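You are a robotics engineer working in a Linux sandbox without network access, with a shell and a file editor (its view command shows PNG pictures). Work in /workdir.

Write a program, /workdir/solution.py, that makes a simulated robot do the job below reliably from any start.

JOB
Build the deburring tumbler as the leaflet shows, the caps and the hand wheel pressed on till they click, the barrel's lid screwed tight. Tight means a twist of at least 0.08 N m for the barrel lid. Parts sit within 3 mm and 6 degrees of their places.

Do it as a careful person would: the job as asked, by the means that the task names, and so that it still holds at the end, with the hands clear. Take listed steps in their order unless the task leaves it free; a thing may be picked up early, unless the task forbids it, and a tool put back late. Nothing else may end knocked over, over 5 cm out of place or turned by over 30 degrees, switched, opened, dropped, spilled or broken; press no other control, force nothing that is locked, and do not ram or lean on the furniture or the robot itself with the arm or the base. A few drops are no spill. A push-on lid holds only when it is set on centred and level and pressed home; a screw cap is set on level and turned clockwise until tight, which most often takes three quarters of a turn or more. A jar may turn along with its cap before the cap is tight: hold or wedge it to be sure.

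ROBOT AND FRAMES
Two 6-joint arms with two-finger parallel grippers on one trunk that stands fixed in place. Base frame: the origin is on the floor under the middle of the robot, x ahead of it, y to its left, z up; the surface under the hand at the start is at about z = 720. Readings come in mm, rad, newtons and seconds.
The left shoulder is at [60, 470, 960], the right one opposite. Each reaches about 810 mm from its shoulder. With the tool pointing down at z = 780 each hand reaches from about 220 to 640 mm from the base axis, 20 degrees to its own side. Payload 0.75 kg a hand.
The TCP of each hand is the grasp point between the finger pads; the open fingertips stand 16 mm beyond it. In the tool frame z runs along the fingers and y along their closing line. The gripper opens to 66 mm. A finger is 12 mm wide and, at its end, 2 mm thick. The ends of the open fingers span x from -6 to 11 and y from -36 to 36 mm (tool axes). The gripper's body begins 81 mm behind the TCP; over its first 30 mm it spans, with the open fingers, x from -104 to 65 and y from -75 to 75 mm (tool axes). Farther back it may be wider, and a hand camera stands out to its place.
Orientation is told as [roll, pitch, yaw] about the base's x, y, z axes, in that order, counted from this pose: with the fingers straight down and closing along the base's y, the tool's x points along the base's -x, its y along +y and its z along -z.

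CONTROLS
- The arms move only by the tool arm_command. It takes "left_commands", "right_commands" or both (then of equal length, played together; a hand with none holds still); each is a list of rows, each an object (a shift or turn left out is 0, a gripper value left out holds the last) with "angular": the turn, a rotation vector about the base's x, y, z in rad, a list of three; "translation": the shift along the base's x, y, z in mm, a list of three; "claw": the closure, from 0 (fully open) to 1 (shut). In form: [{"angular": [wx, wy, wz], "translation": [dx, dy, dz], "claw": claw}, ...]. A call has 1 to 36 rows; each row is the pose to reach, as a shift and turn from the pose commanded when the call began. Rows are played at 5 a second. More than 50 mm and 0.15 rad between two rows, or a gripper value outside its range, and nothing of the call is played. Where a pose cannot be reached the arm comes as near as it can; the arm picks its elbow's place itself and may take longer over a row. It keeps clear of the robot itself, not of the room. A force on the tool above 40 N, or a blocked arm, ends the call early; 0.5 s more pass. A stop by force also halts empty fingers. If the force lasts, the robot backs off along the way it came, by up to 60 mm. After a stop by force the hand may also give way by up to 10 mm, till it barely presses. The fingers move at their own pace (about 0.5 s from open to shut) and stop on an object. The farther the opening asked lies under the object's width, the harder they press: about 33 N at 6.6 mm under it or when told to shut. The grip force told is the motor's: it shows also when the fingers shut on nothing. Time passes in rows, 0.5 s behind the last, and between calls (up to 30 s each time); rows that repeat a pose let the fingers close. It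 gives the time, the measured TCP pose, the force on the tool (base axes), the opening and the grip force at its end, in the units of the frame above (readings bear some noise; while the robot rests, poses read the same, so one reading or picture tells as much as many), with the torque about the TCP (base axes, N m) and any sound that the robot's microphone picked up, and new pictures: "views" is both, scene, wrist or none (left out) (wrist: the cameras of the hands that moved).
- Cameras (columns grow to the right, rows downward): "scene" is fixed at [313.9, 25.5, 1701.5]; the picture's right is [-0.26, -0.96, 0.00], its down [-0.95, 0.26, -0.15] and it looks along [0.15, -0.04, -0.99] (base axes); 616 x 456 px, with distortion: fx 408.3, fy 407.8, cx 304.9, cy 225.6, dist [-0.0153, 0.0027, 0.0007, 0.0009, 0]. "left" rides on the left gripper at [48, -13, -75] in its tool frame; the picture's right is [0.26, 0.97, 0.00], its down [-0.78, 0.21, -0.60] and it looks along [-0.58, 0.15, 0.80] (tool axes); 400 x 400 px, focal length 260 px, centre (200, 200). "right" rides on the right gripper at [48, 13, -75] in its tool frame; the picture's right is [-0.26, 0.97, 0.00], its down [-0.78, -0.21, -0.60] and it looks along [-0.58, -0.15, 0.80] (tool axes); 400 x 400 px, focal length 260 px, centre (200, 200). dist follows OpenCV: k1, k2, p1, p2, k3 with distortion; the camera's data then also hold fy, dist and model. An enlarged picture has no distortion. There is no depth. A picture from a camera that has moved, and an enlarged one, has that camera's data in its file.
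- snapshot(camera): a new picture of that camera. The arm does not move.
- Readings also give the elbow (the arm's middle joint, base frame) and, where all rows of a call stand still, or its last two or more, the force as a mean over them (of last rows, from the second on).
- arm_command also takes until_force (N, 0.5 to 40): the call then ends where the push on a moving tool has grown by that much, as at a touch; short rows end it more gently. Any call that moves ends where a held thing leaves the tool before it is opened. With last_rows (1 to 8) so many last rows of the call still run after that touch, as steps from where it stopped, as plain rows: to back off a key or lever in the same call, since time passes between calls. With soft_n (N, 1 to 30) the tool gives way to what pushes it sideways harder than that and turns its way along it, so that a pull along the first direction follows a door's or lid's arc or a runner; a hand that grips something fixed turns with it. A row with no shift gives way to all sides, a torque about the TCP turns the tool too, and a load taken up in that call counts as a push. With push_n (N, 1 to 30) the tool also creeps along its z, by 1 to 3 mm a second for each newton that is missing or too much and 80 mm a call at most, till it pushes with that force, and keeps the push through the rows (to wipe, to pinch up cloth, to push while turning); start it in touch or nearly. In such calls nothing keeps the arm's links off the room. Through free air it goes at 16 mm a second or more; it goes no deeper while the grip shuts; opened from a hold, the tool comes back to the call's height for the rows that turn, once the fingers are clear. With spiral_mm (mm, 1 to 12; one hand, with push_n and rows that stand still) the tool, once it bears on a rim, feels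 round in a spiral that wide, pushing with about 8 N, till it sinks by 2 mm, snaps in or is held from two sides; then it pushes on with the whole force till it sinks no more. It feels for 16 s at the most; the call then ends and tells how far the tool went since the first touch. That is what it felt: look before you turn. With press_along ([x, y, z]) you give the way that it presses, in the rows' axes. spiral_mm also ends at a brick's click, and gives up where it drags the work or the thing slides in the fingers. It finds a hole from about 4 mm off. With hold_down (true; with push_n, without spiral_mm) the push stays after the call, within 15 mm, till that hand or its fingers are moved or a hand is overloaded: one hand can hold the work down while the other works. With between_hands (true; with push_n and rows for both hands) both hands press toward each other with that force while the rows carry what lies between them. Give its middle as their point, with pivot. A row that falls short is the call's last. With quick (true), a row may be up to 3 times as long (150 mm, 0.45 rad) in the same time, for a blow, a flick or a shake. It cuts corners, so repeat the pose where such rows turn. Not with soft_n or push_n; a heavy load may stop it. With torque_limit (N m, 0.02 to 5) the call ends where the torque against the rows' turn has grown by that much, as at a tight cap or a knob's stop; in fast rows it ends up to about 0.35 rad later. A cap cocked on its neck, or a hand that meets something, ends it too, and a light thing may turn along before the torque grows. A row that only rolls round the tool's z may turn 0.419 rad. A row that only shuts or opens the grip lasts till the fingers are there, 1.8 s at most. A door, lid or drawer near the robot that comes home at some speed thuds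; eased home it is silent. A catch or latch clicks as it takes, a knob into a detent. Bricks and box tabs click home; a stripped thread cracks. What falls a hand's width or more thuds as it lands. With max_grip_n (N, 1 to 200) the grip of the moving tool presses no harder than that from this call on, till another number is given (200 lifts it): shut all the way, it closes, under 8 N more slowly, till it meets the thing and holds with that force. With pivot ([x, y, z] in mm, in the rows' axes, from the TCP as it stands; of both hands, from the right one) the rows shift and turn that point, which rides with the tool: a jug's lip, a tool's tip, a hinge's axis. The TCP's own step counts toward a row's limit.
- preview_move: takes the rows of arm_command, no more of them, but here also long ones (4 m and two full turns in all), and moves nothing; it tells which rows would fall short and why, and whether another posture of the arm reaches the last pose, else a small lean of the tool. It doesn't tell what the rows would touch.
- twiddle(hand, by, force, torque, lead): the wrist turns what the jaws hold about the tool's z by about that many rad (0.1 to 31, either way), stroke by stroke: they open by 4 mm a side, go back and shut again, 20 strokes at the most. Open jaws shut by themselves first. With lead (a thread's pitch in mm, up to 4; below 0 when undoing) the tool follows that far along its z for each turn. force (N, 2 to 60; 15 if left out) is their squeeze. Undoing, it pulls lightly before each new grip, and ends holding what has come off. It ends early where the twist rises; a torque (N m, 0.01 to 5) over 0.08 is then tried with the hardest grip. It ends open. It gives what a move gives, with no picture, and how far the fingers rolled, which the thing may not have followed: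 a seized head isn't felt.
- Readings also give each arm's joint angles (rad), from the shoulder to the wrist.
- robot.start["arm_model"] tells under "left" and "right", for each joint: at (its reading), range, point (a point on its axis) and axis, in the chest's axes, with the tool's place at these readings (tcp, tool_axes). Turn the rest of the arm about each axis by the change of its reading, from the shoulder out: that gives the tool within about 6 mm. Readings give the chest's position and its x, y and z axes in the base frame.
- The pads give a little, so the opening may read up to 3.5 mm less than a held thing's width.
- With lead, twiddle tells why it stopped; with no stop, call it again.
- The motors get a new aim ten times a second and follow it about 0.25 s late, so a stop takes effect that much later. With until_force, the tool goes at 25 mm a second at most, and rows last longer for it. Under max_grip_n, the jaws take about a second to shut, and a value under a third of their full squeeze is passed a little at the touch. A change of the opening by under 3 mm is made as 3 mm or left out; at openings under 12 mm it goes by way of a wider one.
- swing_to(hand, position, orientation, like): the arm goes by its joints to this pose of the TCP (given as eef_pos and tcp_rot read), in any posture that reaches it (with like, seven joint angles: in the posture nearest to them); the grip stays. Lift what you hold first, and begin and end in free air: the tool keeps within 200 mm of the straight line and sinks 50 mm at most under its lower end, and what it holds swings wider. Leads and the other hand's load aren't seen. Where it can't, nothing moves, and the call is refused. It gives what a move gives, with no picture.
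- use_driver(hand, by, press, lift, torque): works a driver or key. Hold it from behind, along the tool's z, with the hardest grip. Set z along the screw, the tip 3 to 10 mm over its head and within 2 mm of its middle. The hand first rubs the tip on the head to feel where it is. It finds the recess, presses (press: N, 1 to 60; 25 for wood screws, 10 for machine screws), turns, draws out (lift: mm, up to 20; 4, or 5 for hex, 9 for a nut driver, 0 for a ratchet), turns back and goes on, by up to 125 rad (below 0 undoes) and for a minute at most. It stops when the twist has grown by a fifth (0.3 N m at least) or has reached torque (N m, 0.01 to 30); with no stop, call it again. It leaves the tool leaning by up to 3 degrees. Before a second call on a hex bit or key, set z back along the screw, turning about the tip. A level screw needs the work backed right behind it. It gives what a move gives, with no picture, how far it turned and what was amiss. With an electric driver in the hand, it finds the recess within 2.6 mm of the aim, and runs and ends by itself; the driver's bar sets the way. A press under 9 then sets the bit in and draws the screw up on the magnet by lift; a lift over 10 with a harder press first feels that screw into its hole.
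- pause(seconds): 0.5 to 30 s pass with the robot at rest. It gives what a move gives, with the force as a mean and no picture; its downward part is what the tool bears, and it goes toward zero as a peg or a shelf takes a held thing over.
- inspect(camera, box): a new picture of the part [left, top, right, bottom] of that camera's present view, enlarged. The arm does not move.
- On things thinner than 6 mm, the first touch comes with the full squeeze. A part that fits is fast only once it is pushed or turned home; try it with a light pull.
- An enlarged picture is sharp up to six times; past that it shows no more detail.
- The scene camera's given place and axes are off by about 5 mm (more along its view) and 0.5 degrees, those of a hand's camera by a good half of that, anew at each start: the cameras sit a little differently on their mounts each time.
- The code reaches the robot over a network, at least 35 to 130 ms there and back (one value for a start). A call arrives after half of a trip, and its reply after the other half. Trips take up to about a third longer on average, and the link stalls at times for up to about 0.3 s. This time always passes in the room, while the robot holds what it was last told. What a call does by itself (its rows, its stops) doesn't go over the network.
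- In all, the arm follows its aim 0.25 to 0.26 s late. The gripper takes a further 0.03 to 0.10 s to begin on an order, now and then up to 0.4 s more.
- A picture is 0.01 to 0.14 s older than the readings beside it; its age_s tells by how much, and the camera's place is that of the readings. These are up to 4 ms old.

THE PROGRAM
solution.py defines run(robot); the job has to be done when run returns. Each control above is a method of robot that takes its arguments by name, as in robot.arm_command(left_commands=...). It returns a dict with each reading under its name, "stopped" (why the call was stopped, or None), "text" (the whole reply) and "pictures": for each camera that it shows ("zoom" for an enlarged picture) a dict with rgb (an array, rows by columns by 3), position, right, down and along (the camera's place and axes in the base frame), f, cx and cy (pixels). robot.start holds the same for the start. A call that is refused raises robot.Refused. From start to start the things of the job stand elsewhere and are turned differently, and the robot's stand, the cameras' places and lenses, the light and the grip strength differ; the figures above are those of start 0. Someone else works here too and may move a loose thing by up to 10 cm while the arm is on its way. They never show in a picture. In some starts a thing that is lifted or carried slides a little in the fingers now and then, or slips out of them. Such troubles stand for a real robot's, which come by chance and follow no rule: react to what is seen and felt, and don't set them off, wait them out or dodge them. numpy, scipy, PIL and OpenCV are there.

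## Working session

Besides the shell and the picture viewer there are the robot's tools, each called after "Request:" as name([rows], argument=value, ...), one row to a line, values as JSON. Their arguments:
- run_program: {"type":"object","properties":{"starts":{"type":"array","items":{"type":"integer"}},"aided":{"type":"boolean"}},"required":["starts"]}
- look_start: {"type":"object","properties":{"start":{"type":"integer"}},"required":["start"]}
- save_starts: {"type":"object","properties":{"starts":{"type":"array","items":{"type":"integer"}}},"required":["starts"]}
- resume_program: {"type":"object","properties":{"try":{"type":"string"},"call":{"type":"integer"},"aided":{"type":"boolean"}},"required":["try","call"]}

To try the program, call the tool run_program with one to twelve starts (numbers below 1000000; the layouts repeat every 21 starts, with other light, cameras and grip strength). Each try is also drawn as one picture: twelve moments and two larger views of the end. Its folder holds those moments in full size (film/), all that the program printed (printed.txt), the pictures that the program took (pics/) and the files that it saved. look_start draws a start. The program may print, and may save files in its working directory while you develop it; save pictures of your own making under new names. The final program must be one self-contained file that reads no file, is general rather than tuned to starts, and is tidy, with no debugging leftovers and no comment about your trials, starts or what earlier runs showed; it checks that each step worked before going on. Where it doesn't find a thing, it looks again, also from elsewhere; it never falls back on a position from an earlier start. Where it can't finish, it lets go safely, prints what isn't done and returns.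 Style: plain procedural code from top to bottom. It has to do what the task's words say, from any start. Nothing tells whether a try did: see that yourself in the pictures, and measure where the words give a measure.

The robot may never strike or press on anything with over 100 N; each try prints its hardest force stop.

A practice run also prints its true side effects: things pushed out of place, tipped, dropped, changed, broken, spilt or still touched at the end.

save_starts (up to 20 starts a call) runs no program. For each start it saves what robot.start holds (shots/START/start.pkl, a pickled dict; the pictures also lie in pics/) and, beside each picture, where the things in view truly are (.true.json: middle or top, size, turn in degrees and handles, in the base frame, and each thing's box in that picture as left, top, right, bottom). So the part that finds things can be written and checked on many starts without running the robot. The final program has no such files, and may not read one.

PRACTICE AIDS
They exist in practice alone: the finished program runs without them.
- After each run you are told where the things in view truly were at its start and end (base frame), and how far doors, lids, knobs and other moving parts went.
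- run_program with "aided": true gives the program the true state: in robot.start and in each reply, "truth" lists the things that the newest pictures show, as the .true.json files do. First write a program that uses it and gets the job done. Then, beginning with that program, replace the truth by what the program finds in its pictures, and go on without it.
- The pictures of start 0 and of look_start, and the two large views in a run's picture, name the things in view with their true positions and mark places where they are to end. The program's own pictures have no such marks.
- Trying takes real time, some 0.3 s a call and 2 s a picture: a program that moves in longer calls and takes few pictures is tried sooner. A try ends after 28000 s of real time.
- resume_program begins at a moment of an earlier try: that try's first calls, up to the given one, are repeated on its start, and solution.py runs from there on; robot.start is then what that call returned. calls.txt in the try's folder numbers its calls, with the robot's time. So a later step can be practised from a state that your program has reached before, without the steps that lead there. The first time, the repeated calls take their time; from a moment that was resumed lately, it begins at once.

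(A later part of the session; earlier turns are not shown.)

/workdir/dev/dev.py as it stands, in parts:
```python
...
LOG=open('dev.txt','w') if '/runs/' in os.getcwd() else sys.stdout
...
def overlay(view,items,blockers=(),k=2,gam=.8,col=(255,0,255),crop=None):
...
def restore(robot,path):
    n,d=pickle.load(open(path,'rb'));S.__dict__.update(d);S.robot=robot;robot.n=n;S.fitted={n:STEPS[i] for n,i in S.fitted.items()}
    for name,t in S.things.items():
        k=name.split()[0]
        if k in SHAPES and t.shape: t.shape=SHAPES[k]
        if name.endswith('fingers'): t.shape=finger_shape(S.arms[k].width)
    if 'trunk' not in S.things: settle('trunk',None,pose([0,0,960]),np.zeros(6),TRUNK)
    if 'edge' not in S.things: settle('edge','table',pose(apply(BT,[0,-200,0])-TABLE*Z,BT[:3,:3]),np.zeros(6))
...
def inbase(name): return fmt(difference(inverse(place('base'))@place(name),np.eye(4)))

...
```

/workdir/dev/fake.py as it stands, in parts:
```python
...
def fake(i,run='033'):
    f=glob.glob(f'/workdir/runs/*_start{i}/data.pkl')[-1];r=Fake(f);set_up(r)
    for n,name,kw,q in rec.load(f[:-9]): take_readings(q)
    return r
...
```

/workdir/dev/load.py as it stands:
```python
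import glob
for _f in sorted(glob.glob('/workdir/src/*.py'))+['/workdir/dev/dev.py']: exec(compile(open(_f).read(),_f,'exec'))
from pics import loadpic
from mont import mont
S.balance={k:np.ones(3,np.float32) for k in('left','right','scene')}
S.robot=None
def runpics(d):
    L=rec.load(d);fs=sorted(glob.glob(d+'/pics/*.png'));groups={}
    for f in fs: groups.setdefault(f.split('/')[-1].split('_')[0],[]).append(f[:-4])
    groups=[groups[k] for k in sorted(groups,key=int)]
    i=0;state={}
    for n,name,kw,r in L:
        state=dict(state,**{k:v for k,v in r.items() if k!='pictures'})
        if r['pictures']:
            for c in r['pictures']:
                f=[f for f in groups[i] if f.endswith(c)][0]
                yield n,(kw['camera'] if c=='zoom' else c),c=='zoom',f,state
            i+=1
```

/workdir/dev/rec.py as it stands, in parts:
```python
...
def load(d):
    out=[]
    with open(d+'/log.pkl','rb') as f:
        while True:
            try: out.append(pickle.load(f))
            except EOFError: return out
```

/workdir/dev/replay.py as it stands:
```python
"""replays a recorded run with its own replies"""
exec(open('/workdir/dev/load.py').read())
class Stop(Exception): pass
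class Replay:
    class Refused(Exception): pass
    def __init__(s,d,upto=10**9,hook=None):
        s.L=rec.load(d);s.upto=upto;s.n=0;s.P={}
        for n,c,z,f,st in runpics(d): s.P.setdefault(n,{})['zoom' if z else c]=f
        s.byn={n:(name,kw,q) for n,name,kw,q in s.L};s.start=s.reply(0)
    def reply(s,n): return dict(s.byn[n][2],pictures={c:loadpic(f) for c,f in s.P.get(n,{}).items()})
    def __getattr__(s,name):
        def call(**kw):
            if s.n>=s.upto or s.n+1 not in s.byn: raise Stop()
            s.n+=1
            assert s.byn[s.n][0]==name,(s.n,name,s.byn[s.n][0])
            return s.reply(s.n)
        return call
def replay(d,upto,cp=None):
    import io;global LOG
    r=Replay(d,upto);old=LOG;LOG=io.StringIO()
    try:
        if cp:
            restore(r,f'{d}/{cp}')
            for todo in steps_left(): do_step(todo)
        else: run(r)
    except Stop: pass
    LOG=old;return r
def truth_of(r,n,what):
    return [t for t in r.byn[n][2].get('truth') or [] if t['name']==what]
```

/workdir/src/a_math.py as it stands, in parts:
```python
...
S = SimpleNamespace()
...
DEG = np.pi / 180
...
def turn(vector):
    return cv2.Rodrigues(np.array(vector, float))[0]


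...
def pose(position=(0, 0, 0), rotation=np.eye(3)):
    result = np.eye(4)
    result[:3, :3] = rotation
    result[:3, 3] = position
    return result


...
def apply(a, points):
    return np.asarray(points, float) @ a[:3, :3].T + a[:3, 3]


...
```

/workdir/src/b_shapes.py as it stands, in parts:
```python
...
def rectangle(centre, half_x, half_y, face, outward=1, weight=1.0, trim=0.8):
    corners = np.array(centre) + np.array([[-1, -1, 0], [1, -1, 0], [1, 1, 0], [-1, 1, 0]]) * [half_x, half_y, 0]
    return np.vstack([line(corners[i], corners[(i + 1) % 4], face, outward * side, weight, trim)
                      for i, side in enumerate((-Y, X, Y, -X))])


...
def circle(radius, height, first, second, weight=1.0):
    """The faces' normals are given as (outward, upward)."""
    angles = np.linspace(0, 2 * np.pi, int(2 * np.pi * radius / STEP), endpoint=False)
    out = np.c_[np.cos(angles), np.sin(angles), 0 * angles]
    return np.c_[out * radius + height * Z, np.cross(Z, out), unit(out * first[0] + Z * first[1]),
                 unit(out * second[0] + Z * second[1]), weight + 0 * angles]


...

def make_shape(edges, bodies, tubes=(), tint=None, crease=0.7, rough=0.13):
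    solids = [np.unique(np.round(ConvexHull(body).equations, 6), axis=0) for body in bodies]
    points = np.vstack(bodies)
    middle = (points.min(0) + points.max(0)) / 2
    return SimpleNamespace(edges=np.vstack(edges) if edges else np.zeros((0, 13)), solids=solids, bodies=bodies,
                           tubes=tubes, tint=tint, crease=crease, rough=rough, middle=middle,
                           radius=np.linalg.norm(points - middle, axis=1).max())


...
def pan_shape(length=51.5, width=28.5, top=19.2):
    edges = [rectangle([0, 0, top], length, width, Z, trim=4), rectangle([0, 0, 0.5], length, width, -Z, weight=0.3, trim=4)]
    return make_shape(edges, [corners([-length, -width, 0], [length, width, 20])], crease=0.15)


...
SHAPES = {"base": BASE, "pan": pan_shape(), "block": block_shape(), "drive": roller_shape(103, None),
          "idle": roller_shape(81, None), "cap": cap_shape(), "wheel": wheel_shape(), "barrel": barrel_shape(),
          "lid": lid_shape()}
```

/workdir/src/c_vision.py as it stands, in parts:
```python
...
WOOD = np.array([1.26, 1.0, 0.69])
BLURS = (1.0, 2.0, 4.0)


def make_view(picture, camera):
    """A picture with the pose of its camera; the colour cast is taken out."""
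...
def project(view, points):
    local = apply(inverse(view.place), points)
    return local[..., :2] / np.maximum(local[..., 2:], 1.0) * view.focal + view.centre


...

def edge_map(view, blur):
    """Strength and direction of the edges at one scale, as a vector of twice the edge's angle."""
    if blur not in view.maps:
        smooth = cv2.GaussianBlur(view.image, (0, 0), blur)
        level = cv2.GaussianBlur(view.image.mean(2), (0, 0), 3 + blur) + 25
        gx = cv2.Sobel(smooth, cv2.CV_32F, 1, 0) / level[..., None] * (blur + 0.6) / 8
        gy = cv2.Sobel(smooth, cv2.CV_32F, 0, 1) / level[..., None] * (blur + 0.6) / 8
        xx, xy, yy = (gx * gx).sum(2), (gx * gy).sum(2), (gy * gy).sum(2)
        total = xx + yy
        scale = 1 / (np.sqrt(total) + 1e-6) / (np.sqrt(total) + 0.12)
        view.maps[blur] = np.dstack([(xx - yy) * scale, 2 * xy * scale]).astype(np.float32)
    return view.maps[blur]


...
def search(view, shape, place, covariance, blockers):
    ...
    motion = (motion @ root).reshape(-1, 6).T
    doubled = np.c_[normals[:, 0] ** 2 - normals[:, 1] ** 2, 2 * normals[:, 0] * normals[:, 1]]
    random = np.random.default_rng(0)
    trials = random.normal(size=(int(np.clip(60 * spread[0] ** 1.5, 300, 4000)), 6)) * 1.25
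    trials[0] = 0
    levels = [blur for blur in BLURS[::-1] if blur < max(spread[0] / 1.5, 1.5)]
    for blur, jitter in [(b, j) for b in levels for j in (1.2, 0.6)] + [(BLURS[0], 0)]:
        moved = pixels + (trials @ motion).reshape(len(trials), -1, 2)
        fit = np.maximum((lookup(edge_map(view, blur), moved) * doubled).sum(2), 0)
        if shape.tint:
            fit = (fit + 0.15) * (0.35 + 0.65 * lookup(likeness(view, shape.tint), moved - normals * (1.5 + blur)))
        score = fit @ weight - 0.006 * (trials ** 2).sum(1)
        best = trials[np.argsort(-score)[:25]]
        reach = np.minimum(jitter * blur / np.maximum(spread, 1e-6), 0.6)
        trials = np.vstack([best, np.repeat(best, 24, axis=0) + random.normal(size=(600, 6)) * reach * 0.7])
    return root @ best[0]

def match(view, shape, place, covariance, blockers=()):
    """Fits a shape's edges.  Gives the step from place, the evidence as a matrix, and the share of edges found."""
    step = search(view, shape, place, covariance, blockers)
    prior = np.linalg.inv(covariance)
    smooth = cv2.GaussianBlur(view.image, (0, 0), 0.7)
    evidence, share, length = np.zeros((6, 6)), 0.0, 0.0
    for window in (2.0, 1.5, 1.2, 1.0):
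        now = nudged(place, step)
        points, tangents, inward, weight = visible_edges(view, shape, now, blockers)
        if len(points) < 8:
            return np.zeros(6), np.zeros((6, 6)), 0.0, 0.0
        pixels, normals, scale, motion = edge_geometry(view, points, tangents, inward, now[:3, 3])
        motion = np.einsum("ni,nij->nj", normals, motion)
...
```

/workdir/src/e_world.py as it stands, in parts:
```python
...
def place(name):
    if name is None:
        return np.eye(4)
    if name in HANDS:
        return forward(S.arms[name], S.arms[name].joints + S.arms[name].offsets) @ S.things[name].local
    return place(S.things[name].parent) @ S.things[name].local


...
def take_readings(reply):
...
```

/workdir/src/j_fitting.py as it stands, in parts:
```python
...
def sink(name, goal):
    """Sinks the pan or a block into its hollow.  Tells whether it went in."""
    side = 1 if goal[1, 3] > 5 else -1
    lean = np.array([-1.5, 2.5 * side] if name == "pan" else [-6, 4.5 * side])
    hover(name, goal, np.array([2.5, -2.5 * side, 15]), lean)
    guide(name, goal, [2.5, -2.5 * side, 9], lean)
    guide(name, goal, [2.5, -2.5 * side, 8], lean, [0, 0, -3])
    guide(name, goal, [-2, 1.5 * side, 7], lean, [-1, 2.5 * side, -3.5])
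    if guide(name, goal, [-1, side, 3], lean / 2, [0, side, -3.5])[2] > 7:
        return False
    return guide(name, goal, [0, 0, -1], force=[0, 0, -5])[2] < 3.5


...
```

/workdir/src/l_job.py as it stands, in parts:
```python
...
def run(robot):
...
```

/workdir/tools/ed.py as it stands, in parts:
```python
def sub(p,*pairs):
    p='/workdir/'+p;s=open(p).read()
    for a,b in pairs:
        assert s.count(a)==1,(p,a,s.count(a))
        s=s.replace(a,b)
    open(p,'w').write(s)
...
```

View /workdir/v/t.png

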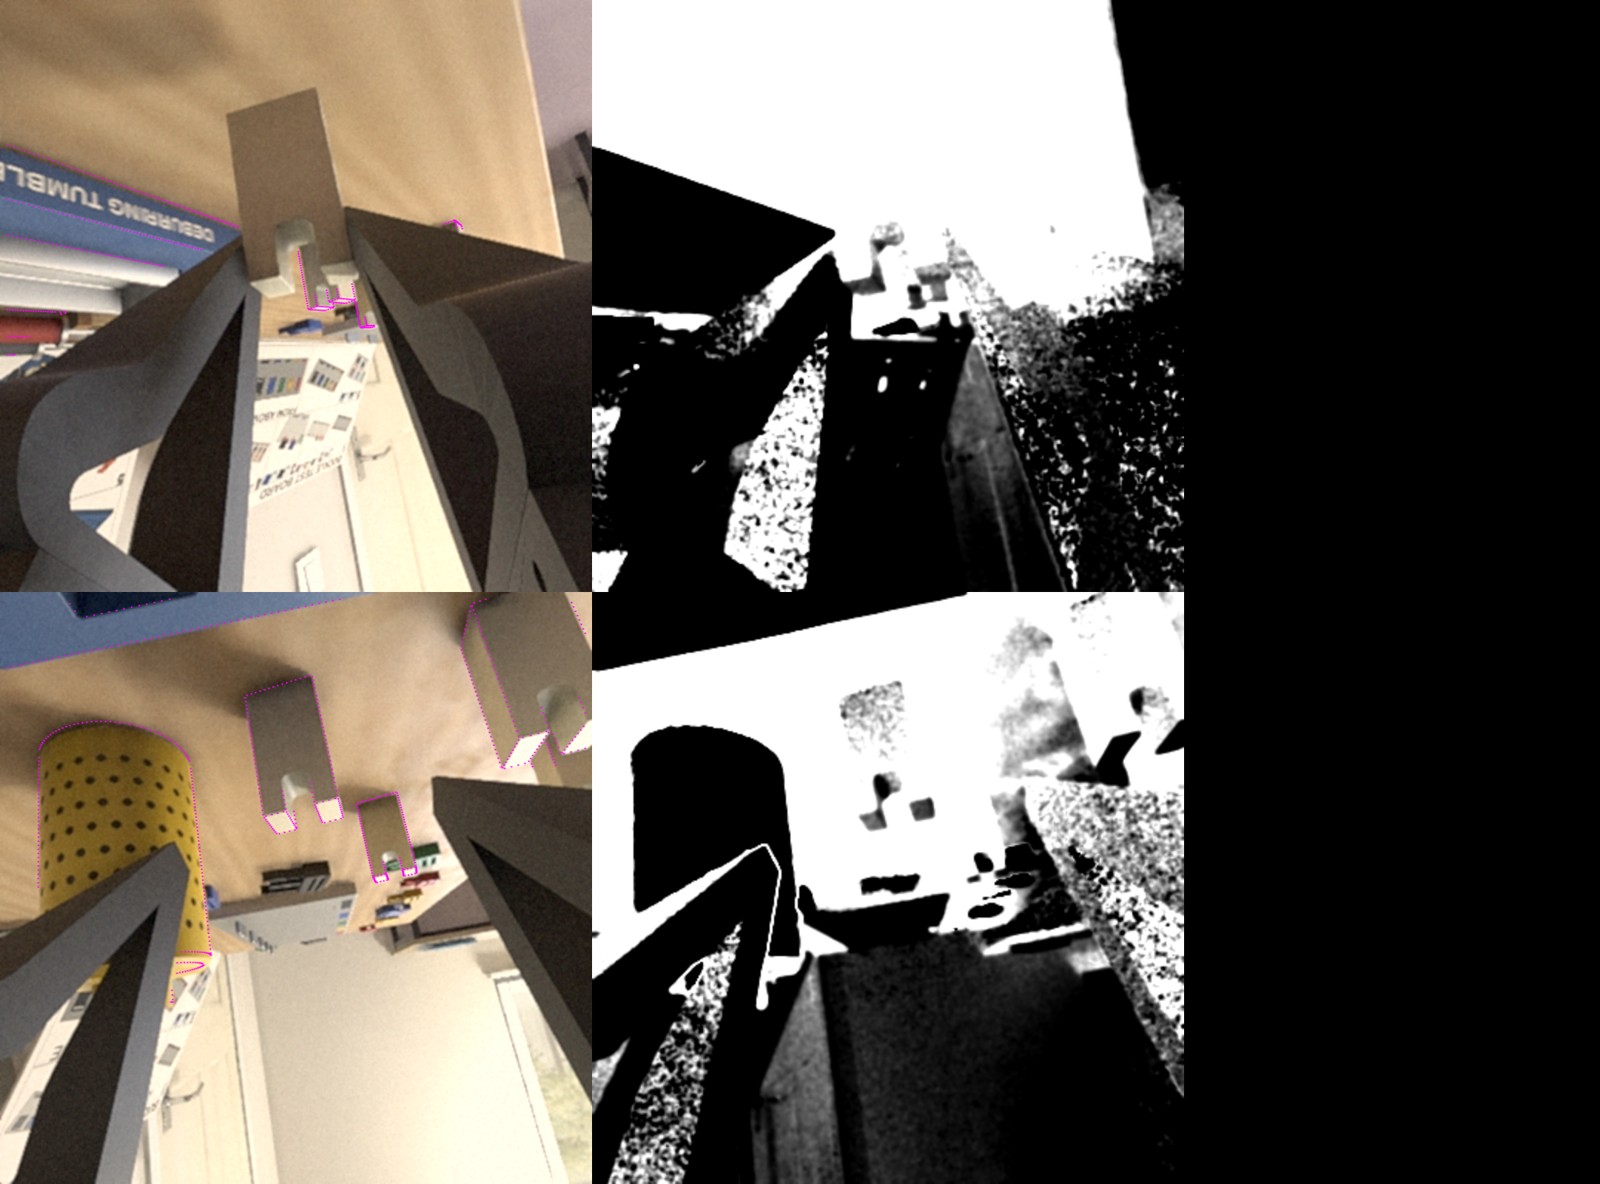

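```bash
cd /workdir && for d in runs/034* runs/033_start[0-3]; do echo $d $(stat -c %y $d/pics/000_scene.png | cut -c12-19) $(stat -c %y $d/film.png | cut -c12-19) $(stat -c %w $d/log.pkl | cut -c12-19) $(stat -c %y $d/log.pkl | cut -c12-19) $(wc -l < $d/calls.txt); done; cat tools/ed.py tools/build.py
python3 - <<'EOF'
exec(open('tools/ed.py').read())
sub('src/b_shapes.py',
("tint=None, crease=0.7, rough=0.13):","tint=None, crease=0.7, rough=0.13, shiny=False):"),
("rough=rough, middle=middle,","rough=rough, shiny=shiny, middle=middle,"),
("[length, width, 20])], crease=0.15)","[length, width, 20])], crease=0.1, shiny=True)"))
sub('src/c_vision.py',
('''def edge_map(view, blur):
    """Strength and direction of the edges at one scale, as a vector of twice the edge's angle."""
    if blur not in view.maps:
        smooth = cv2.GaussianBlur(view.image, (0, 0), blur)
        level = cv2.GaussianBlur(view.image.mean(2), (0, 0), 3 + blur) + 25
''','''def image_for(view, shape):
    """The picture in which a shape's edges are sought; bare metal shows by its colour alone, without its glints."""
    return np.dstack([130 + (view.image[..., 0] - view.image[..., 2]) * 0.8] * 3) if shape.shiny else view.image


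def edge_map(view, shape, blur):
    """Strength and direction of the edges at one scale, as a vector of twice the edge's angle."""
    if (blur, shape.shiny) not in view.maps:
        smooth = cv2.GaussianBlur(image_for(view, shape), (0, 0), blur)
        level = cv2.GaussianBlur(smooth.mean(2), (0, 0), 3) + 25
'''),
("view.maps[blur] = np.dstack","view.maps[blur, shape.shiny] = np.dstack"),
("    return view.maps[blur]\n","    return view.maps[blur, shape.shiny]\n"),
("edge_map(view, blur), moved","edge_map(view, shape, blur), moved"),
("smooth = cv2.GaussianBlur(view.image, (0, 0), 0.7)","smooth = cv2.GaussianBlur(image_for(view, shape), (0, 0), 0.7)"))
EOF
export OMP_NUM_THREADS=1 OPENBLAS_NUM_THREADS=1; cat > /tmp/t.py <<'EOF'
exec(open('/workdir/dev/replay.py').read())
import io
for d,n in (('034_start6',125),('034_start0',85)):
    r=Replay('/workdir/runs/'+d,n);LOG=io.StringIO()
    try: run(r)
    except (Stop,AssertionError) as e: print(repr(e))
    print('\n'.join(l[:150] for l in LOG.getvalue().split('\n') if 'pan' in l or 'guide' in l))
EOF
python3 /tmp/t.py
```

```text
runs/034_start0 00:00:00 00:00:00 05:40:27 05:45:37 344
runs/034_start6 00:00:00 00:00:00 05:40:27 05:45:04 303
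runs/033_start0 00:00:00 00:00:00 05:20:37 05:20:48 14
runs/033_start1 00:00:00 00:00:00 05:20:47 05:20:58 18
runs/033_start2 00:00:00 00:00:00 05:20:38 05:20:48 14
runs/033_start3 00:00:00 00:00:00 05:20:55 05:21:03 15
def sub(p,*pairs):
    p='/workdir/'+p;s=open(p).read()
    for a,b in pairs:
        assert s.count(a)==1,(p,a,s.count(a))
        s=s.replace(a,b)
    open(p,'w').write(s)
def cut(p,a,b,new):
    p='/workdir/'+p;s=open(p).read();i=s.index(a);j=s.index(b,i) if b else len(s);open(p,'w').write(s[:i]+new+s[j:])
import sys,glob
s=''.join(open(f).read() for f in sorted(glob.glob('/workdir/src/*.py')))
if len(sys.argv)>1: s+='\n'+open('/workdir/dev/dev.py').read()+'\n'+''.join(open(f).read()+'\n' for f in sys.argv[1:])
compile(s,'solution.py','exec')
open('/workdir/solution.py','w').write(s)
Trouble: the pan is not where it was
AssertionError((85, 'arm_command', 'snapshot'))
[13] pan [ -10.94 -114.64   19.99] 6154 1.3586838840708575
[13]   obs scene 2519 pan 0.53 [-0.  0. -0. -0. -0.  0.] sd [4.91 5.05 1.13 0.13 0.13 4.03]
[55] survey [] [('barrel', '[-156.97   65.19    0.      0.07   -0.01  -80.52]'), ('pan', '[ -13.13 -115.72   -0.01   -0.      0.   -168.23]'), ('drive
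[55] ==== take pan right 10 57 3.3 [ -13.13 -115.72   -0.01   -0.      0.   -168.23]
[57]   obs right 259 pan 0.02 [ 0.  0.  0.  0. -0. -0.] sd [2.29 2.23 0.97 0.31 0.32 3.03]
[57]   obs right 259 pan 0.05 [ 0.  0.  0.  0. -0. -0.] sd [7.36 7.35 0.97 0.31 0.32 8.55]
[57] TROUBLE the pan is not where it was
[63]   obs scene 2585 pan 0.5 [ 0.  0. -0. -0. -0. -0.] sd [7.43 7.44 0.74 0.09 0.09 8.78]
[77] pan [ -77.52 -145.7    19.99] 6127 1.0489982647070066
[77]   obs scene 2485 pan 0.64 [ 1.7  -1.04 -0.23 -0.01  0.    0.14] sd [4.14 4.11 0.73 0.08 0.08 4.01]
[77] survey [] [('barrel', '[-157.25   65.23    0.01    0.07   -0.01  -80.52]'), ('pan', '[ -75.67 -146.09   -0.01   -0.      0.01 -168.32]'), ('drive
[77] ==== take pan right 30 57 5.1 [ -75.67 -146.09   -0.01   -0.      0.01 -168.32]
[79]   obs right 259 pan 0.69 [ 2.39  1.66  0.25  0.03 -0.08 -0.25] sd [2.43 2.26 1.01 0.3  0.32 3.02]
[79]   obs right 259 pan 0.69 [ 0.04  0.05 -0.01  0.02 -0.02  0.  ] sd [0.28 0.35 0.33 0.28 0.29 0.22]
AssertionError((63, 'arm_command', 'snapshot'))
[13] pan [  46.16 -112.19   20.  ] 6142 1.327305891338931
[13]   obs scene 2350 pan 0.47 [ 0.1   0.01 -0.29 -0.   -0.01 -0.02] sd [4.95 5.06 1.14 0.13 0.14 4.03]
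[56] survey [] [('barrel', '[-192.2    40.53   -0.01    0.03   -0.    -59.74]'), ('pan', '[  46.84 -111.03   -0.      0.01    0.   -171.23]'), ('drive
[56] ==== take pan right 0 57 2.7 [  46.84 -111.03   -0.      0.01    0.   -171.23]
[58]   obs right 259 pan 0.47 [ 2.7  -0.35 -0.1  -0.02 -0.02 -0.36] sd [2.23 2.22 0.89 0.31 0.31 3.03]
```

```bash
cd /workdir && export OMP_NUM_THREADS=1 OPENBLAS_NUM_THREADS=1; cat > /tmp/t.py <<'EOF'
exec(open('/workdir/dev/replay.py').read())
ims=[]
for d,ns in (('034_start0',(13,58,63,69)),('034_start6',(79,111))):
    r=Replay('/workdir/runs/'+d);restore(r,f'/workdir/runs/{d}/cp_00pan.pkl')
    for n in ns:
        p=r.reply(n)['pictures'];c=list(p)[0];v=make_view(p[c],'scene' if c=='zoom' else c)
        a=np.clip(v.image,0,255)[:400,:400];b=np.clip(image_for(v,SHAPES['pan'])*2-160,0,255)[:400,:400]
        ims.append(np.vstack([a,b]).astype(np.uint8))
Image.fromarray(np.hstack(ims)).resize((2000,667)).save('/workdir/v/t.png')
EOF
python3 /tmp/t.py
```

```text
(no output)
```

View /workdir/v/t.png

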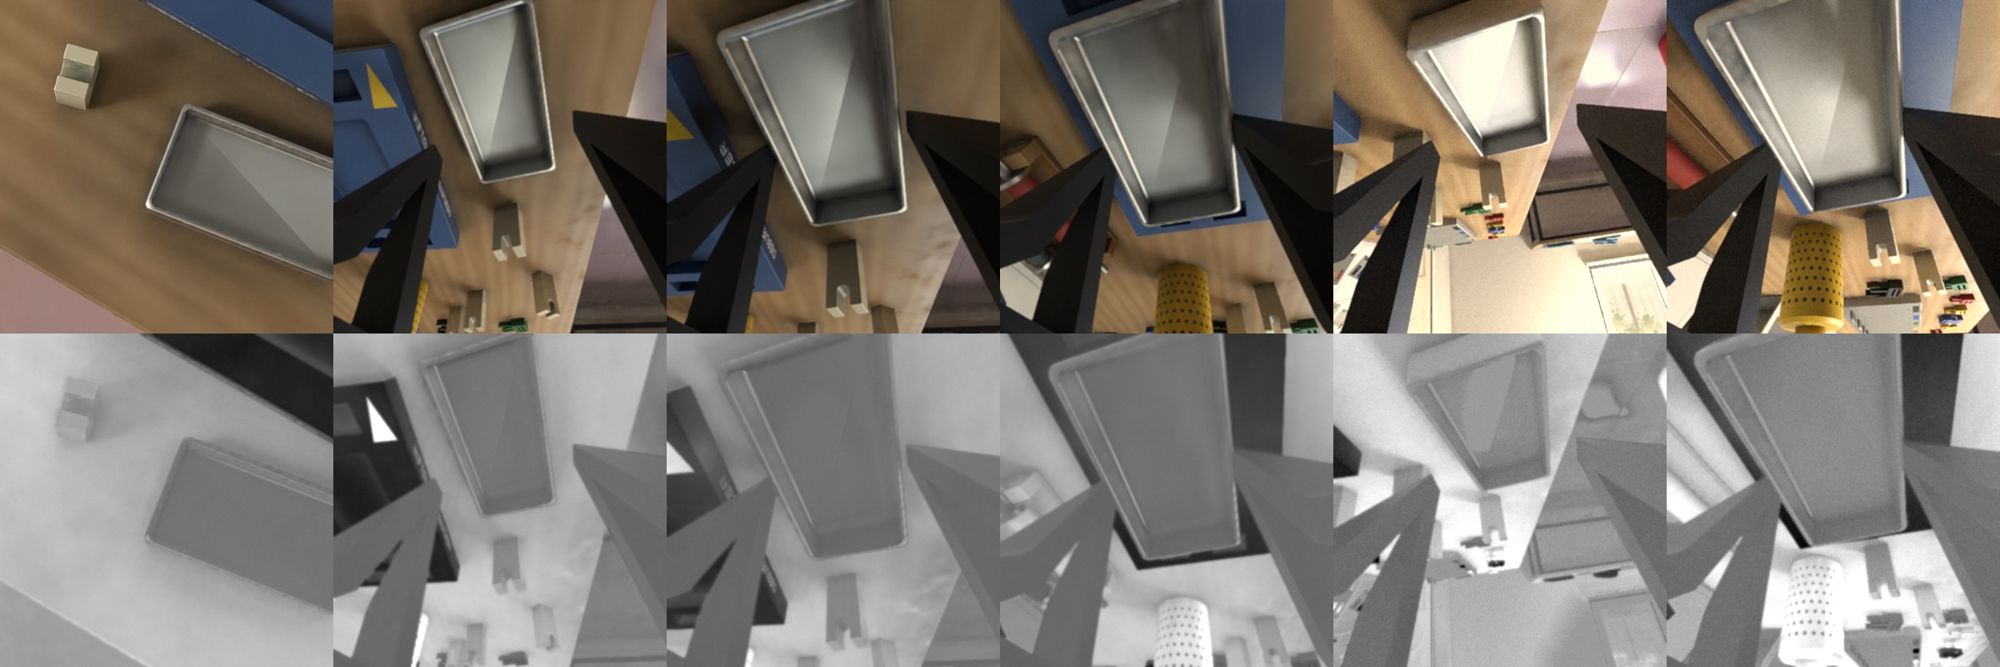

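```bash
cd /workdir && python3 - <<'EOF'
exec(open('tools/ed.py').read())
sub('dev/replay.py',
("""            s.n+=1
            assert s.byn[s.n][0]==name,(s.n,name,s.byn[s.n][0])
""","""            mv=('arm_command','swing_to')
            if name in mv and s.byn[s.n+1][0] not in mv: return dict(s.last,pictures={})
            s.n+=1
            while s.byn[s.n][0]!=name and name not in mv:
                if s.byn[s.n][0] in mv: take_readings(s.byn[s.n][2])
                s.n+=1
            if s.byn[s.n][0] in mv: s.last=s.byn[s.n][2]
"""))
sub('src/c_vision.py',
('''bare metal shows by its colour alone, without its glints."""
    return np.dstack([130 + (view.image[..., 0] - view.image[..., 2]) * 0.8] * 3) if shape.shiny else view.image''',
'''for bare metal, colour counts more than the glints."""
    grey = view.image.mean(2, keepdims=True)
    return (view.image - grey) * GAIN + grey * LUM + 60 if shape.shiny else view.image'''),
("BLURS = (1.0, 2.0, 4.0)","BLURS = (1.0, 2.0, 4.0)\nGAIN, LUM = 1.8, 0.5"))
EOF
export OMP_NUM_THREADS=1 OPENBLAS_NUM_THREADS=1; cat > /tmp/t.py <<'EOF'
exec(open('/workdir/dev/replay.py').read())
import io
GAIN,LUM=float(sys.argv[1]),float(sys.argv[2])
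for d,n in (('034_start6',125),('034_start0',85)):
    r=Replay('/workdir/runs/'+d,n);LOG=io.StringIO()
    try: run(r)
    except (Stop,AssertionError) as e: print(repr(e))
    print('\n'.join(l[:90] for l in LOG.getvalue().split('\n') if ('pan' in l and 'survey' not in l) or '[0, 0, -1]' in l))
EOF
python3 /tmp/t.py 1.8 .5 > /tmp/a & python3 /tmp/t.py 2 .25 > /tmp/b; wait; pr -m -t -w 184 /tmp/a /tmp/b; python3 - <<'EOF'
import sys;sys.path.append('/workdir/dev');import rec,numpy as np
c,s=np.cos(np.radians(-135)),np.sin(np.radians(-135))
for d,ns in (('034_start6',(13,79,99,125)),('034_start0',(13,79))):
    for n,_,_,q in rec.load('/workdir/runs/'+d):
        if n in ns:
            for t in q.get('truth') or []:
                if t['name']=='chip pan': x,y=t['centre'][0]-491,t['centre'][1]+110;print(d,n,round(c*x+s*y,1),round(-s*x+c*y,1),t)
EOF
```

```text
Trouble: the pan is not where it was							    Trouble: the pan is not where it was
Trouble: the pan is not between the fingers						    Trouble: the pan is not between the fingers
Stop()											    Stop()
[13] pan [ -10.94 -114.64   19.99] 6154 1.5887414600684187				    [13] pan [ -10.94 -114.64	19.99] 6154 1.686483695474231
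[13]   obs scene 2519 pan 0.69 [-0.03 -0.06 -0.03 -0.	 0.   -0.  ] sd [4.91 5.05 1.13 0.  [13]   obs scene 2519 pan 0.83 [0.	 0.02 0.04 0.	0.   0.	 ] sd [4.91 5.05 1.13 0.13 0.1
[55] ==== take pan right 0 57 3.2 [ -11.37 -116.07   -0.01   -0.      0.   -168.15]	    [55] ==== take pan right 10 57 3.2 [ -12.51 -116.29	  -0.	  -0.	   0.	-168.17]
[57]   obs right 259 pan 0.12 [ 0.  0.	0.  0. -0. -0.] sd [2.29 2.23 0.97 0.31 0.32 3.02]  [57]   obs right 259 pan 0.1 [ 0. -0.  0. -0.  0. -0.] sd [2.29 2.23 0.97 0.31 0.32 3.02]
[57]   obs right 259 pan 0.1 [ 0.  0.  0.  0. -0. -0.] sd [7.37 7.35 0.97 0.31 0.32 8.55]   [57]   obs right 259 pan 0.13 [ 0. -0.  0. -0.  0. -0.] sd [7.36 7.35 0.97 0.31 0.32 8.55]
[57] TROUBLE the pan is not where it was						    [57] TROUBLE the pan is not where it was
[63]   obs scene 2585 pan 0.44 [-0.  0.	 0. -0.	 0.  0.] sd [7.43 7.44 0.74 0.09 0.09 8.78  [63]   obs scene 2585 pan 0.52 [ 0. -0.  0.	 0. -0. -0.] sd [7.43 7.44 0.74 0.09 0.09 8.78
[77] pan [ -77.52 -145.7    19.99] 6127 1.4684299223886326				    [77] pan [ -77.52 -145.69	19.99] 6126 1.6624525742409908
[77]   obs scene 2485 pan 0.95 [ 0.27  0.07 -0.49 -0.01	 0.   -0.02] sd [4.14 4.11 0.73 0.  [77]   obs scene 2485 pan 0.78 [-0.03 -0.14 -0.26 -0.01  0.	   0.  ] sd [4.14 4.11 0.72 0.
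[77] ==== take pan right 30 57 5.1 [ -76.78 -145.88   -0.01   -0.01    0.   -168.51]	    [77] ==== take pan right 30 57 5.1 [ -77.02 -146.02	  -0.02	  -0.01	  -0.	-168.44]
[79]   obs right 259 pan 0.77 [ 2.24  1.9  -2.04 -0.06	0.07  0.05] sd [2.43 2.26 1.01 0.3  [79]   obs right 259 pan 0.91 [ 2.11  1.56 -1.83 -0.06  0.06  0.01] sd [2.43 2.26 1.01 0.3
[79]   obs right 259 pan 0.77 [ 0.11  0.1  -0.17 -0.	0.   -0.05] sd [0.27 0.31 0.34 0.2  [79]   obs right 259 pan 0.9 [ 0.08	 0.1  -0.15  0.02 -0.01 -0.02] sd [0.25 0.31 0.32 0.28
[85]   obs right 259 pan 0.7 [-0.11  0.1   0.07 -0.03  0.02 -0.09] sd [0.63 0.63 0.61 0.27  [85]   obs right 259 pan 0.74 [-0.15  0.11	0.08 -0.01  0.01 -0.03] sd [0.63 0.63 0.61 0.2
[88]   obs right 259 pan 0.78 [-0.05  0.08  1.37 -0.02	0.07  0.  ] sd [0.61 0.86 1.7  1.4  [88]   obs right 259 pan 0.88 [-0.09  0.02	1.16  0.1  -0.01 -0.04] sd [0.61 0.86 1.7  1.4
[88] hold pan [ 0.5   0.07 -1.29 -0.04	0.26  0.01]					    [88] hold pan [ 0.67  0.08 -1.37 -0.03  0.07  0.05]
[90]   obs right 259 pan 0.83 [ 0.1   0.11  0.11  0.51 -0.51  0.04] sd [0.79 0.8  1.71 1.3  [90]   obs right 259 pan 0.87 [ 0.11  0.11	0.35  0.33 -0.33  0.03] sd [0.7	 0.76 1.69 1.2
[90] hold pan [ 0.33  0.08 -1.33 -0.07 -0.45 -0.02]					    [90] hold pan [ 0.37  0.08 -1.59 -0.04 -0.39  0.02]
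[97]   obs right 259 pan 0.82 [ 0.51 -0.2  -0.93 -0.02 -0.   -0.04] sd [2.73 2.42 0.82 0.3  [97]   obs right 259 pan 0.79 [ 0.54 -0.28 -0.56 -0.   -0.02  0.04] sd [2.73 2.42 0.82 0.3
[97] ==== take pan right 10 57 2.5 [ -12.37 -138.06    0.31    0.     -0.      0.16]	    [97] ==== take pan right 10 57 2.6 [ -12.28 -137.84	   0.29	   0.	   0.	   0.22]
[99]   obs right 259 pan 0.92 [ 0.59 -0.46 -1.43  0.03	0.    0.01] sd [2.73 2.73 0.82 0.2  [99]   obs right 259 pan 0.87 [ 0.44 -0.31 -1.44  0.03  0.	 -0.05] sd [2.73 2.73 0.82 0.2
[105]	obs right 259 pan 0.77 [-0.11  0.12  0.07  0.01 -0.03 -0.16] sd [2.17 2.17 0.54 0.  [105]   obs right 259 pan 0.76 [-0.14  0.18 -0.04 -0.01 -0.02 -0.17] sd [2.17 2.17 0.54 0.
[106] TROUBLE the pan is not between the fingers					    [106] TROUBLE the pan is not between the fingers
Trouble: the pan is not seen at its place						    Trouble: the pan is not seen at its place
Stop()											    Stop()
[13] pan [  46.16 -112.19   20.	 ] 6142 1.6920172633263018				    [13] pan [	46.16 -112.19	20.  ] 6142 1.6538143303842168
[13]   obs scene 2350 pan 0.84 [ 0.14  0.02 -0.45  0.	-0.02  0.01] sd [4.95 5.06 1.14 0.  [13]   obs scene 2350 pan 0.72 [ 0.06  0.	-0.18  0.   -0.01  0.  ] sd [4.95 5.06 1.14 0.
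[56] ==== take pan right 0 57 2.7 [  47.44 -111.76   -0.01    0.      0.   -171.1 ]	    [56] ==== take pan right 0 57 2.6 [	 47.37 -111.73	 -0.01	  0.	  0.   -171.14]
[58]   obs right 259 pan 0.95 [ 1.89 -0.32 -1.52 -0.03	0.04  0.01] sd [2.23 2.22 0.89 0.3  [58]   obs right 259 pan 0.89 [ 1.91 -0.4  -1.97  0.04 -0.01 -0.01] sd [2.23 2.22 0.89 0.3
[63]   obs right 259 pan 0.85 [ 0.57  0.56  0.03  0.02 -0.02 -0.02] sd [0.46 0.47 0.53 0.2  [63]   obs right 259 pan 0.75 [ 0.1	  0.09	0.21 -0.01  0.	 -0.03] sd [0.46 0.47 0.53 0.2
[66]   obs right 259 pan 0.81 [ 0.09  0.02 -0.17  0.15 -0.15 -0.17] sd [0.51 0.65 1.62 1.3  [66]   obs right 259 pan 0.76 [ 0.21  0.4	0.23 -0.48  0.33 -0.52] sd [0.57 0.74 1.62 1.3
[66] hold pan [-1.39 -0.06  0.03  0.02 -0.31  0.16]					    [66] hold pan [-1.04  0.05 -0.1  -0.02  0.42  0.45]
[69]   obs right 259 pan 0.78 [-0.1   0.17  0.47  0.16 -0.07 -0.02] sd [0.49 0.48 1.57 1.1  [69]   obs right 259 pan 0.77 [ 0.26  0.44	0.94  1.11 -1.08  0.12] sd [0.5	 0.49 1.57 1.1
[69] hold pan [-1.44  0.1  -0.44 -0.05 -0.5   0.17]					    [69] hold pan [-1.55  0.13 -1.05 -0.05 -1.15  0.4 ]
[75] guide [0, 0, -1] [0, 0, -5] -> [-0.47 -1.05  2.  ] [-15.13	  1.25	 4.1 ]		    [75] guide [0, 0, -1] [0, 0, -5] -> [-0.84 -1.13  3.11] [-15.13   1.24   4.1 ]
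[79]   obs right 259 pan 0.97 [-0.99 -0.14  0.21 -3.11	2.91  0.03] sd [1.12 1.12 1.09 1.5  [79]   obs right 259 pan 0.96 [-0.88 -0.06	0.02 -3.22  3.16  0.23] sd [1.14 1.14 1.1  1.5
[79] in place pan 0.9694578461116246 1.01 [-0.44 -0.75 12.71  0.67 -3.87 -0.25]		    [79] in place pan 0.9551134470038394 1.17 [-0.81 -0.79 13.1	  0.6  -3.51 -0.33]
[79] TROUBLE the pan is not seen at its place						    [79] TROUBLE the pan is not seen at its place
[83]   obs scene 1874 pan 0.88 [-2.4  -2.48  0.21  0.26	 1.09  0.57] sd [1.26 1.26 1.34 1.  [83]   obs scene 1874 pan 0.9 [-2.66 -2.64	0.5   1.14  1.11  0.84] sd [1.2	 1.2  1.34 1.9
[83] in place pan 0.8819755859607782 1.24 [ 2.99 -0.69 12.94 -0.26 -4.45  0.35]		    [83] in place pan 0.9012952849033573 1.42 [ 2.92 -0.78 13.54 -0.96 -3.5   0.55]
[85]   obs scene 2440 pan 0.96 [-0.36 -0.02  0.51  1.35	 0.85 -0.1 ] sd [1.56 1.55 1.21 1.  [85]   obs scene 2440 pan 0.95 [-0.29 -0.14	 0.55  0.44  0.38 -0.16] sd [1.56 1.54 1.22 1.
034_start6 13 -11.3 -116.0 {'name': 'chip pan', 'centre': [417.0, -20.0, 730.0], 'size': [103.0, 57.0, 20.0], 'yaw': -123.0, 'tilt': 0, 'foot_top_z': [720.0, 740.0]}
034_start6 79 -77.8 -145.7 {'name': 'chip pan', 'centre': [443.0, 48.0, 730.0], 'size': [103.0, 57.0, 20.0], 'yaw': -123.0, 'tilt': 0, 'foot_top_z': [720.0, 740.0]}
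034_start6 99 -30.4 -137.9 {'name': 'chip pan', 'centre': [415.0, 9.0, 730.0], 'size': [103.0, 57.0, 20.0], 'yaw': -135.0, 'tilt': 0, 'foot_top_z': [720.0, 740.0]}
034_start6 125 0.7 -0.7 {'name': 'chip pan', 'centre': [490.0, -110.0, 740.0], 'size': [103.0, 57.0, 20.0], 'yaw': -135.0, 'tilt': 0, 'foot_top_z': [730.0, 750.0]}
034_start0 13 46.7 -111.7 {'name': 'chip pan', 'centre': [379.0, -64.0, 730.0], 'size': [103.0, 57.0, 20.0], 'yaw': -126.0, 'tilt': 0, 'foot_top_z': [720.0, 740.0]}
034_start0 79 2.1 -0.7 {'name': 'chip pan', 'centre': [489.0, -111.0, 745.0], 'size': [103.0, 57.0, 20.0], 'yaw': -135.0, 'tilt': 6, 'foot_top_z': [730.0, 760.0]}
```

```bash
cd /workdir && export OMP_NUM_THREADS=1 OPENBLAS_NUM_THREADS=1; cat > /tmp/t.py <<'EOF'
exec(open('/workdir/dev/replay.py').read())
GAIN,LUM=2,.25
ims=[]
for n in (69,79):
    r=replay('/workdir/runs/034_start0',n,'cp_00pan.pkl') if n==69 else None
    if n==79:
        try: r=replay('/workdir/runs/034_start0',n,'cp_00pan.pkl')
        except Trouble: r=S.robot
    v=make_view(r.reply(n)['pictures']['right'],'right');v.place=place('right camera')
    print(inbase('pan'))
    im=overlay(v,['pan','base'],k=4)
    if n==79:
        T=place('base')@pose([2.1,-.7,25],turn(-Y*6*DEG))@pose([0,0,-10])
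        for u in project(v,apply(T,rectangle([0,0,19.5],51.5,28.5,Z)[:,:3])): cv2.circle(im,tuple(np.round(((u+.5)*4-.5)*16).astype(int)),20,(0,255,0),-1,cv2.LINE_AA,4)
    ims.append(im[:1200,200:1300])
Image.fromarray(np.hstack(ims)).resize((1833,1000)).save('/workdir/v/t.png')
EOF
python3 /tmp/t.py
```

```text
Traceback (most recent call last):
  File "/tmp/t.py", line 5, in <module>
    r=replay('/workdir/runs/034_start0',n,'cp_00pan.pkl') if n==69 else None
      ~~~~~~^^^^^^^^^^^^^^^^^^^^^^^^^^^^^^^^^^^^^^^^^^^^^
  File "<string>", line 29, in replay
  File "/workdir/src/l_job.py", line 55, in do_step
    raise Trouble(f"no {todo.part} is to be seen")
Trouble: no pan is to be seen
```

View /workdir/v/t.png

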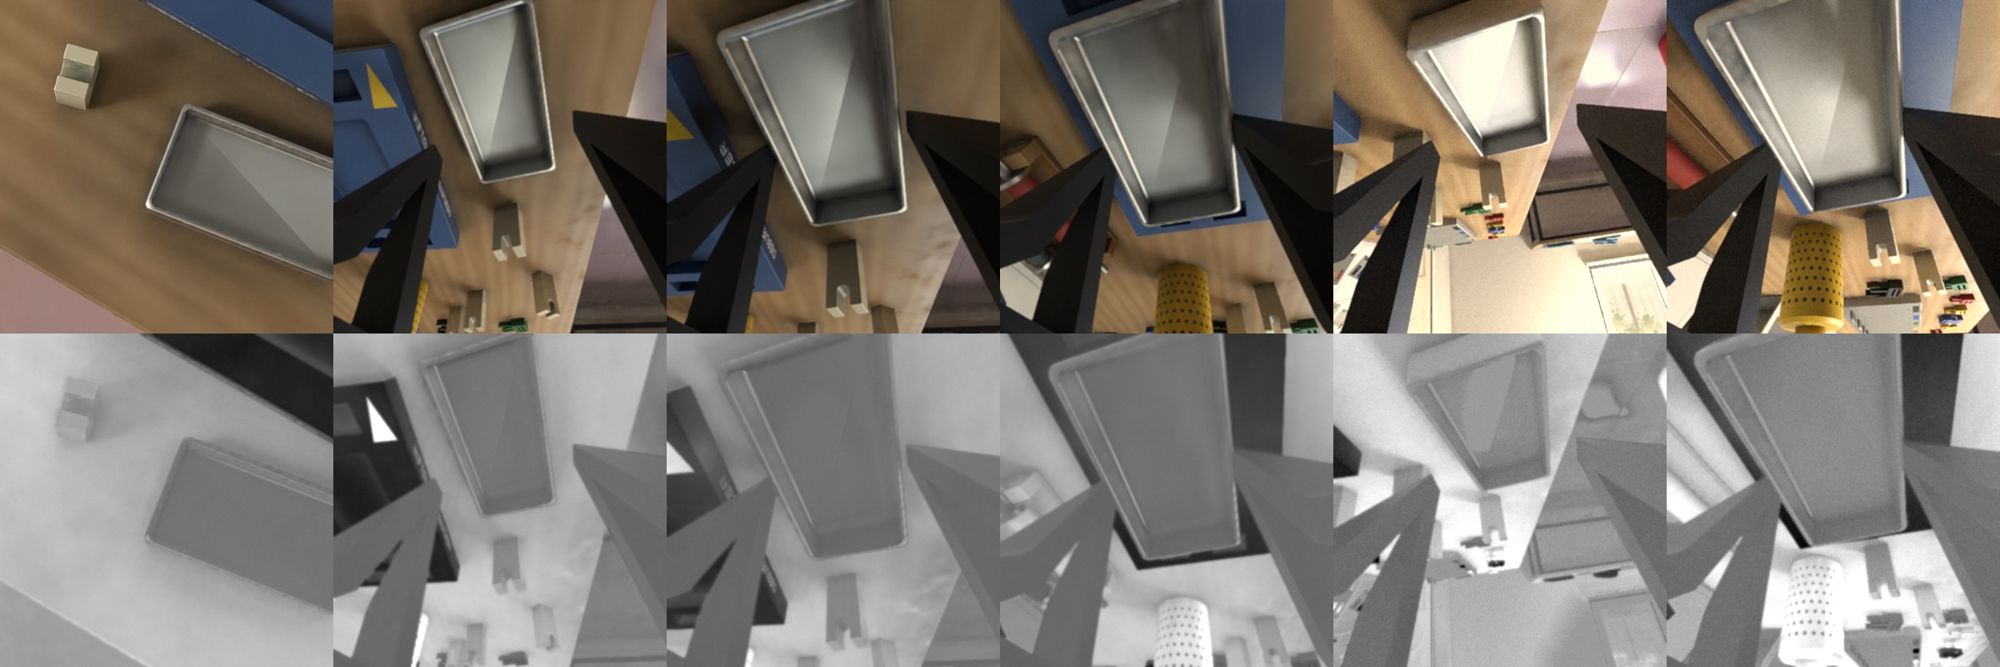

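```bash
cd /workdir && export OMP_NUM_THREADS=1 OPENBLAS_NUM_THREADS=1; cat > /tmp/t.py <<'EOF'
exec(open('/workdir/dev/replay.py').read())
GAIN,LUM=2,.25
ims=[]
for n in (69,79):
    r=replay('/workdir/runs/034_start0',n)
    v=make_view(r.reply(n)['pictures']['right'],'right');v.place=place('right camera')
    print(inbase('pan'))
    im=overlay(v,['pan','base'],k=4)
    if n==79:
        T=place('base')@pose([2.1,-.7,25],turn(-Y*6*DEG))@pose([0,0,-10])
        for u in project(v,apply(T,rectangle([0,0,19.5],51.5,28.5,Z)[:,:3])): cv2.circle(im,tuple(np.round(((u+.5)*4-.5)*16).astype(int)),20,(0,255,0),-1,cv2.LINE_AA,4)
    ims.append(im[:1200,200:1300])
Image.fromarray(np.hstack(ims)).resize((1833,1000)).save('/workdir/v/t.png')
EOF
python3 /tmp/t.py
```

```text
[ 4.16  2.54 28.28  2.68 -1.06 -0.86]
Trouble: the pan is not seen at its place
[-0.81 -0.79 13.1   0.6  -3.51 -0.33]
```

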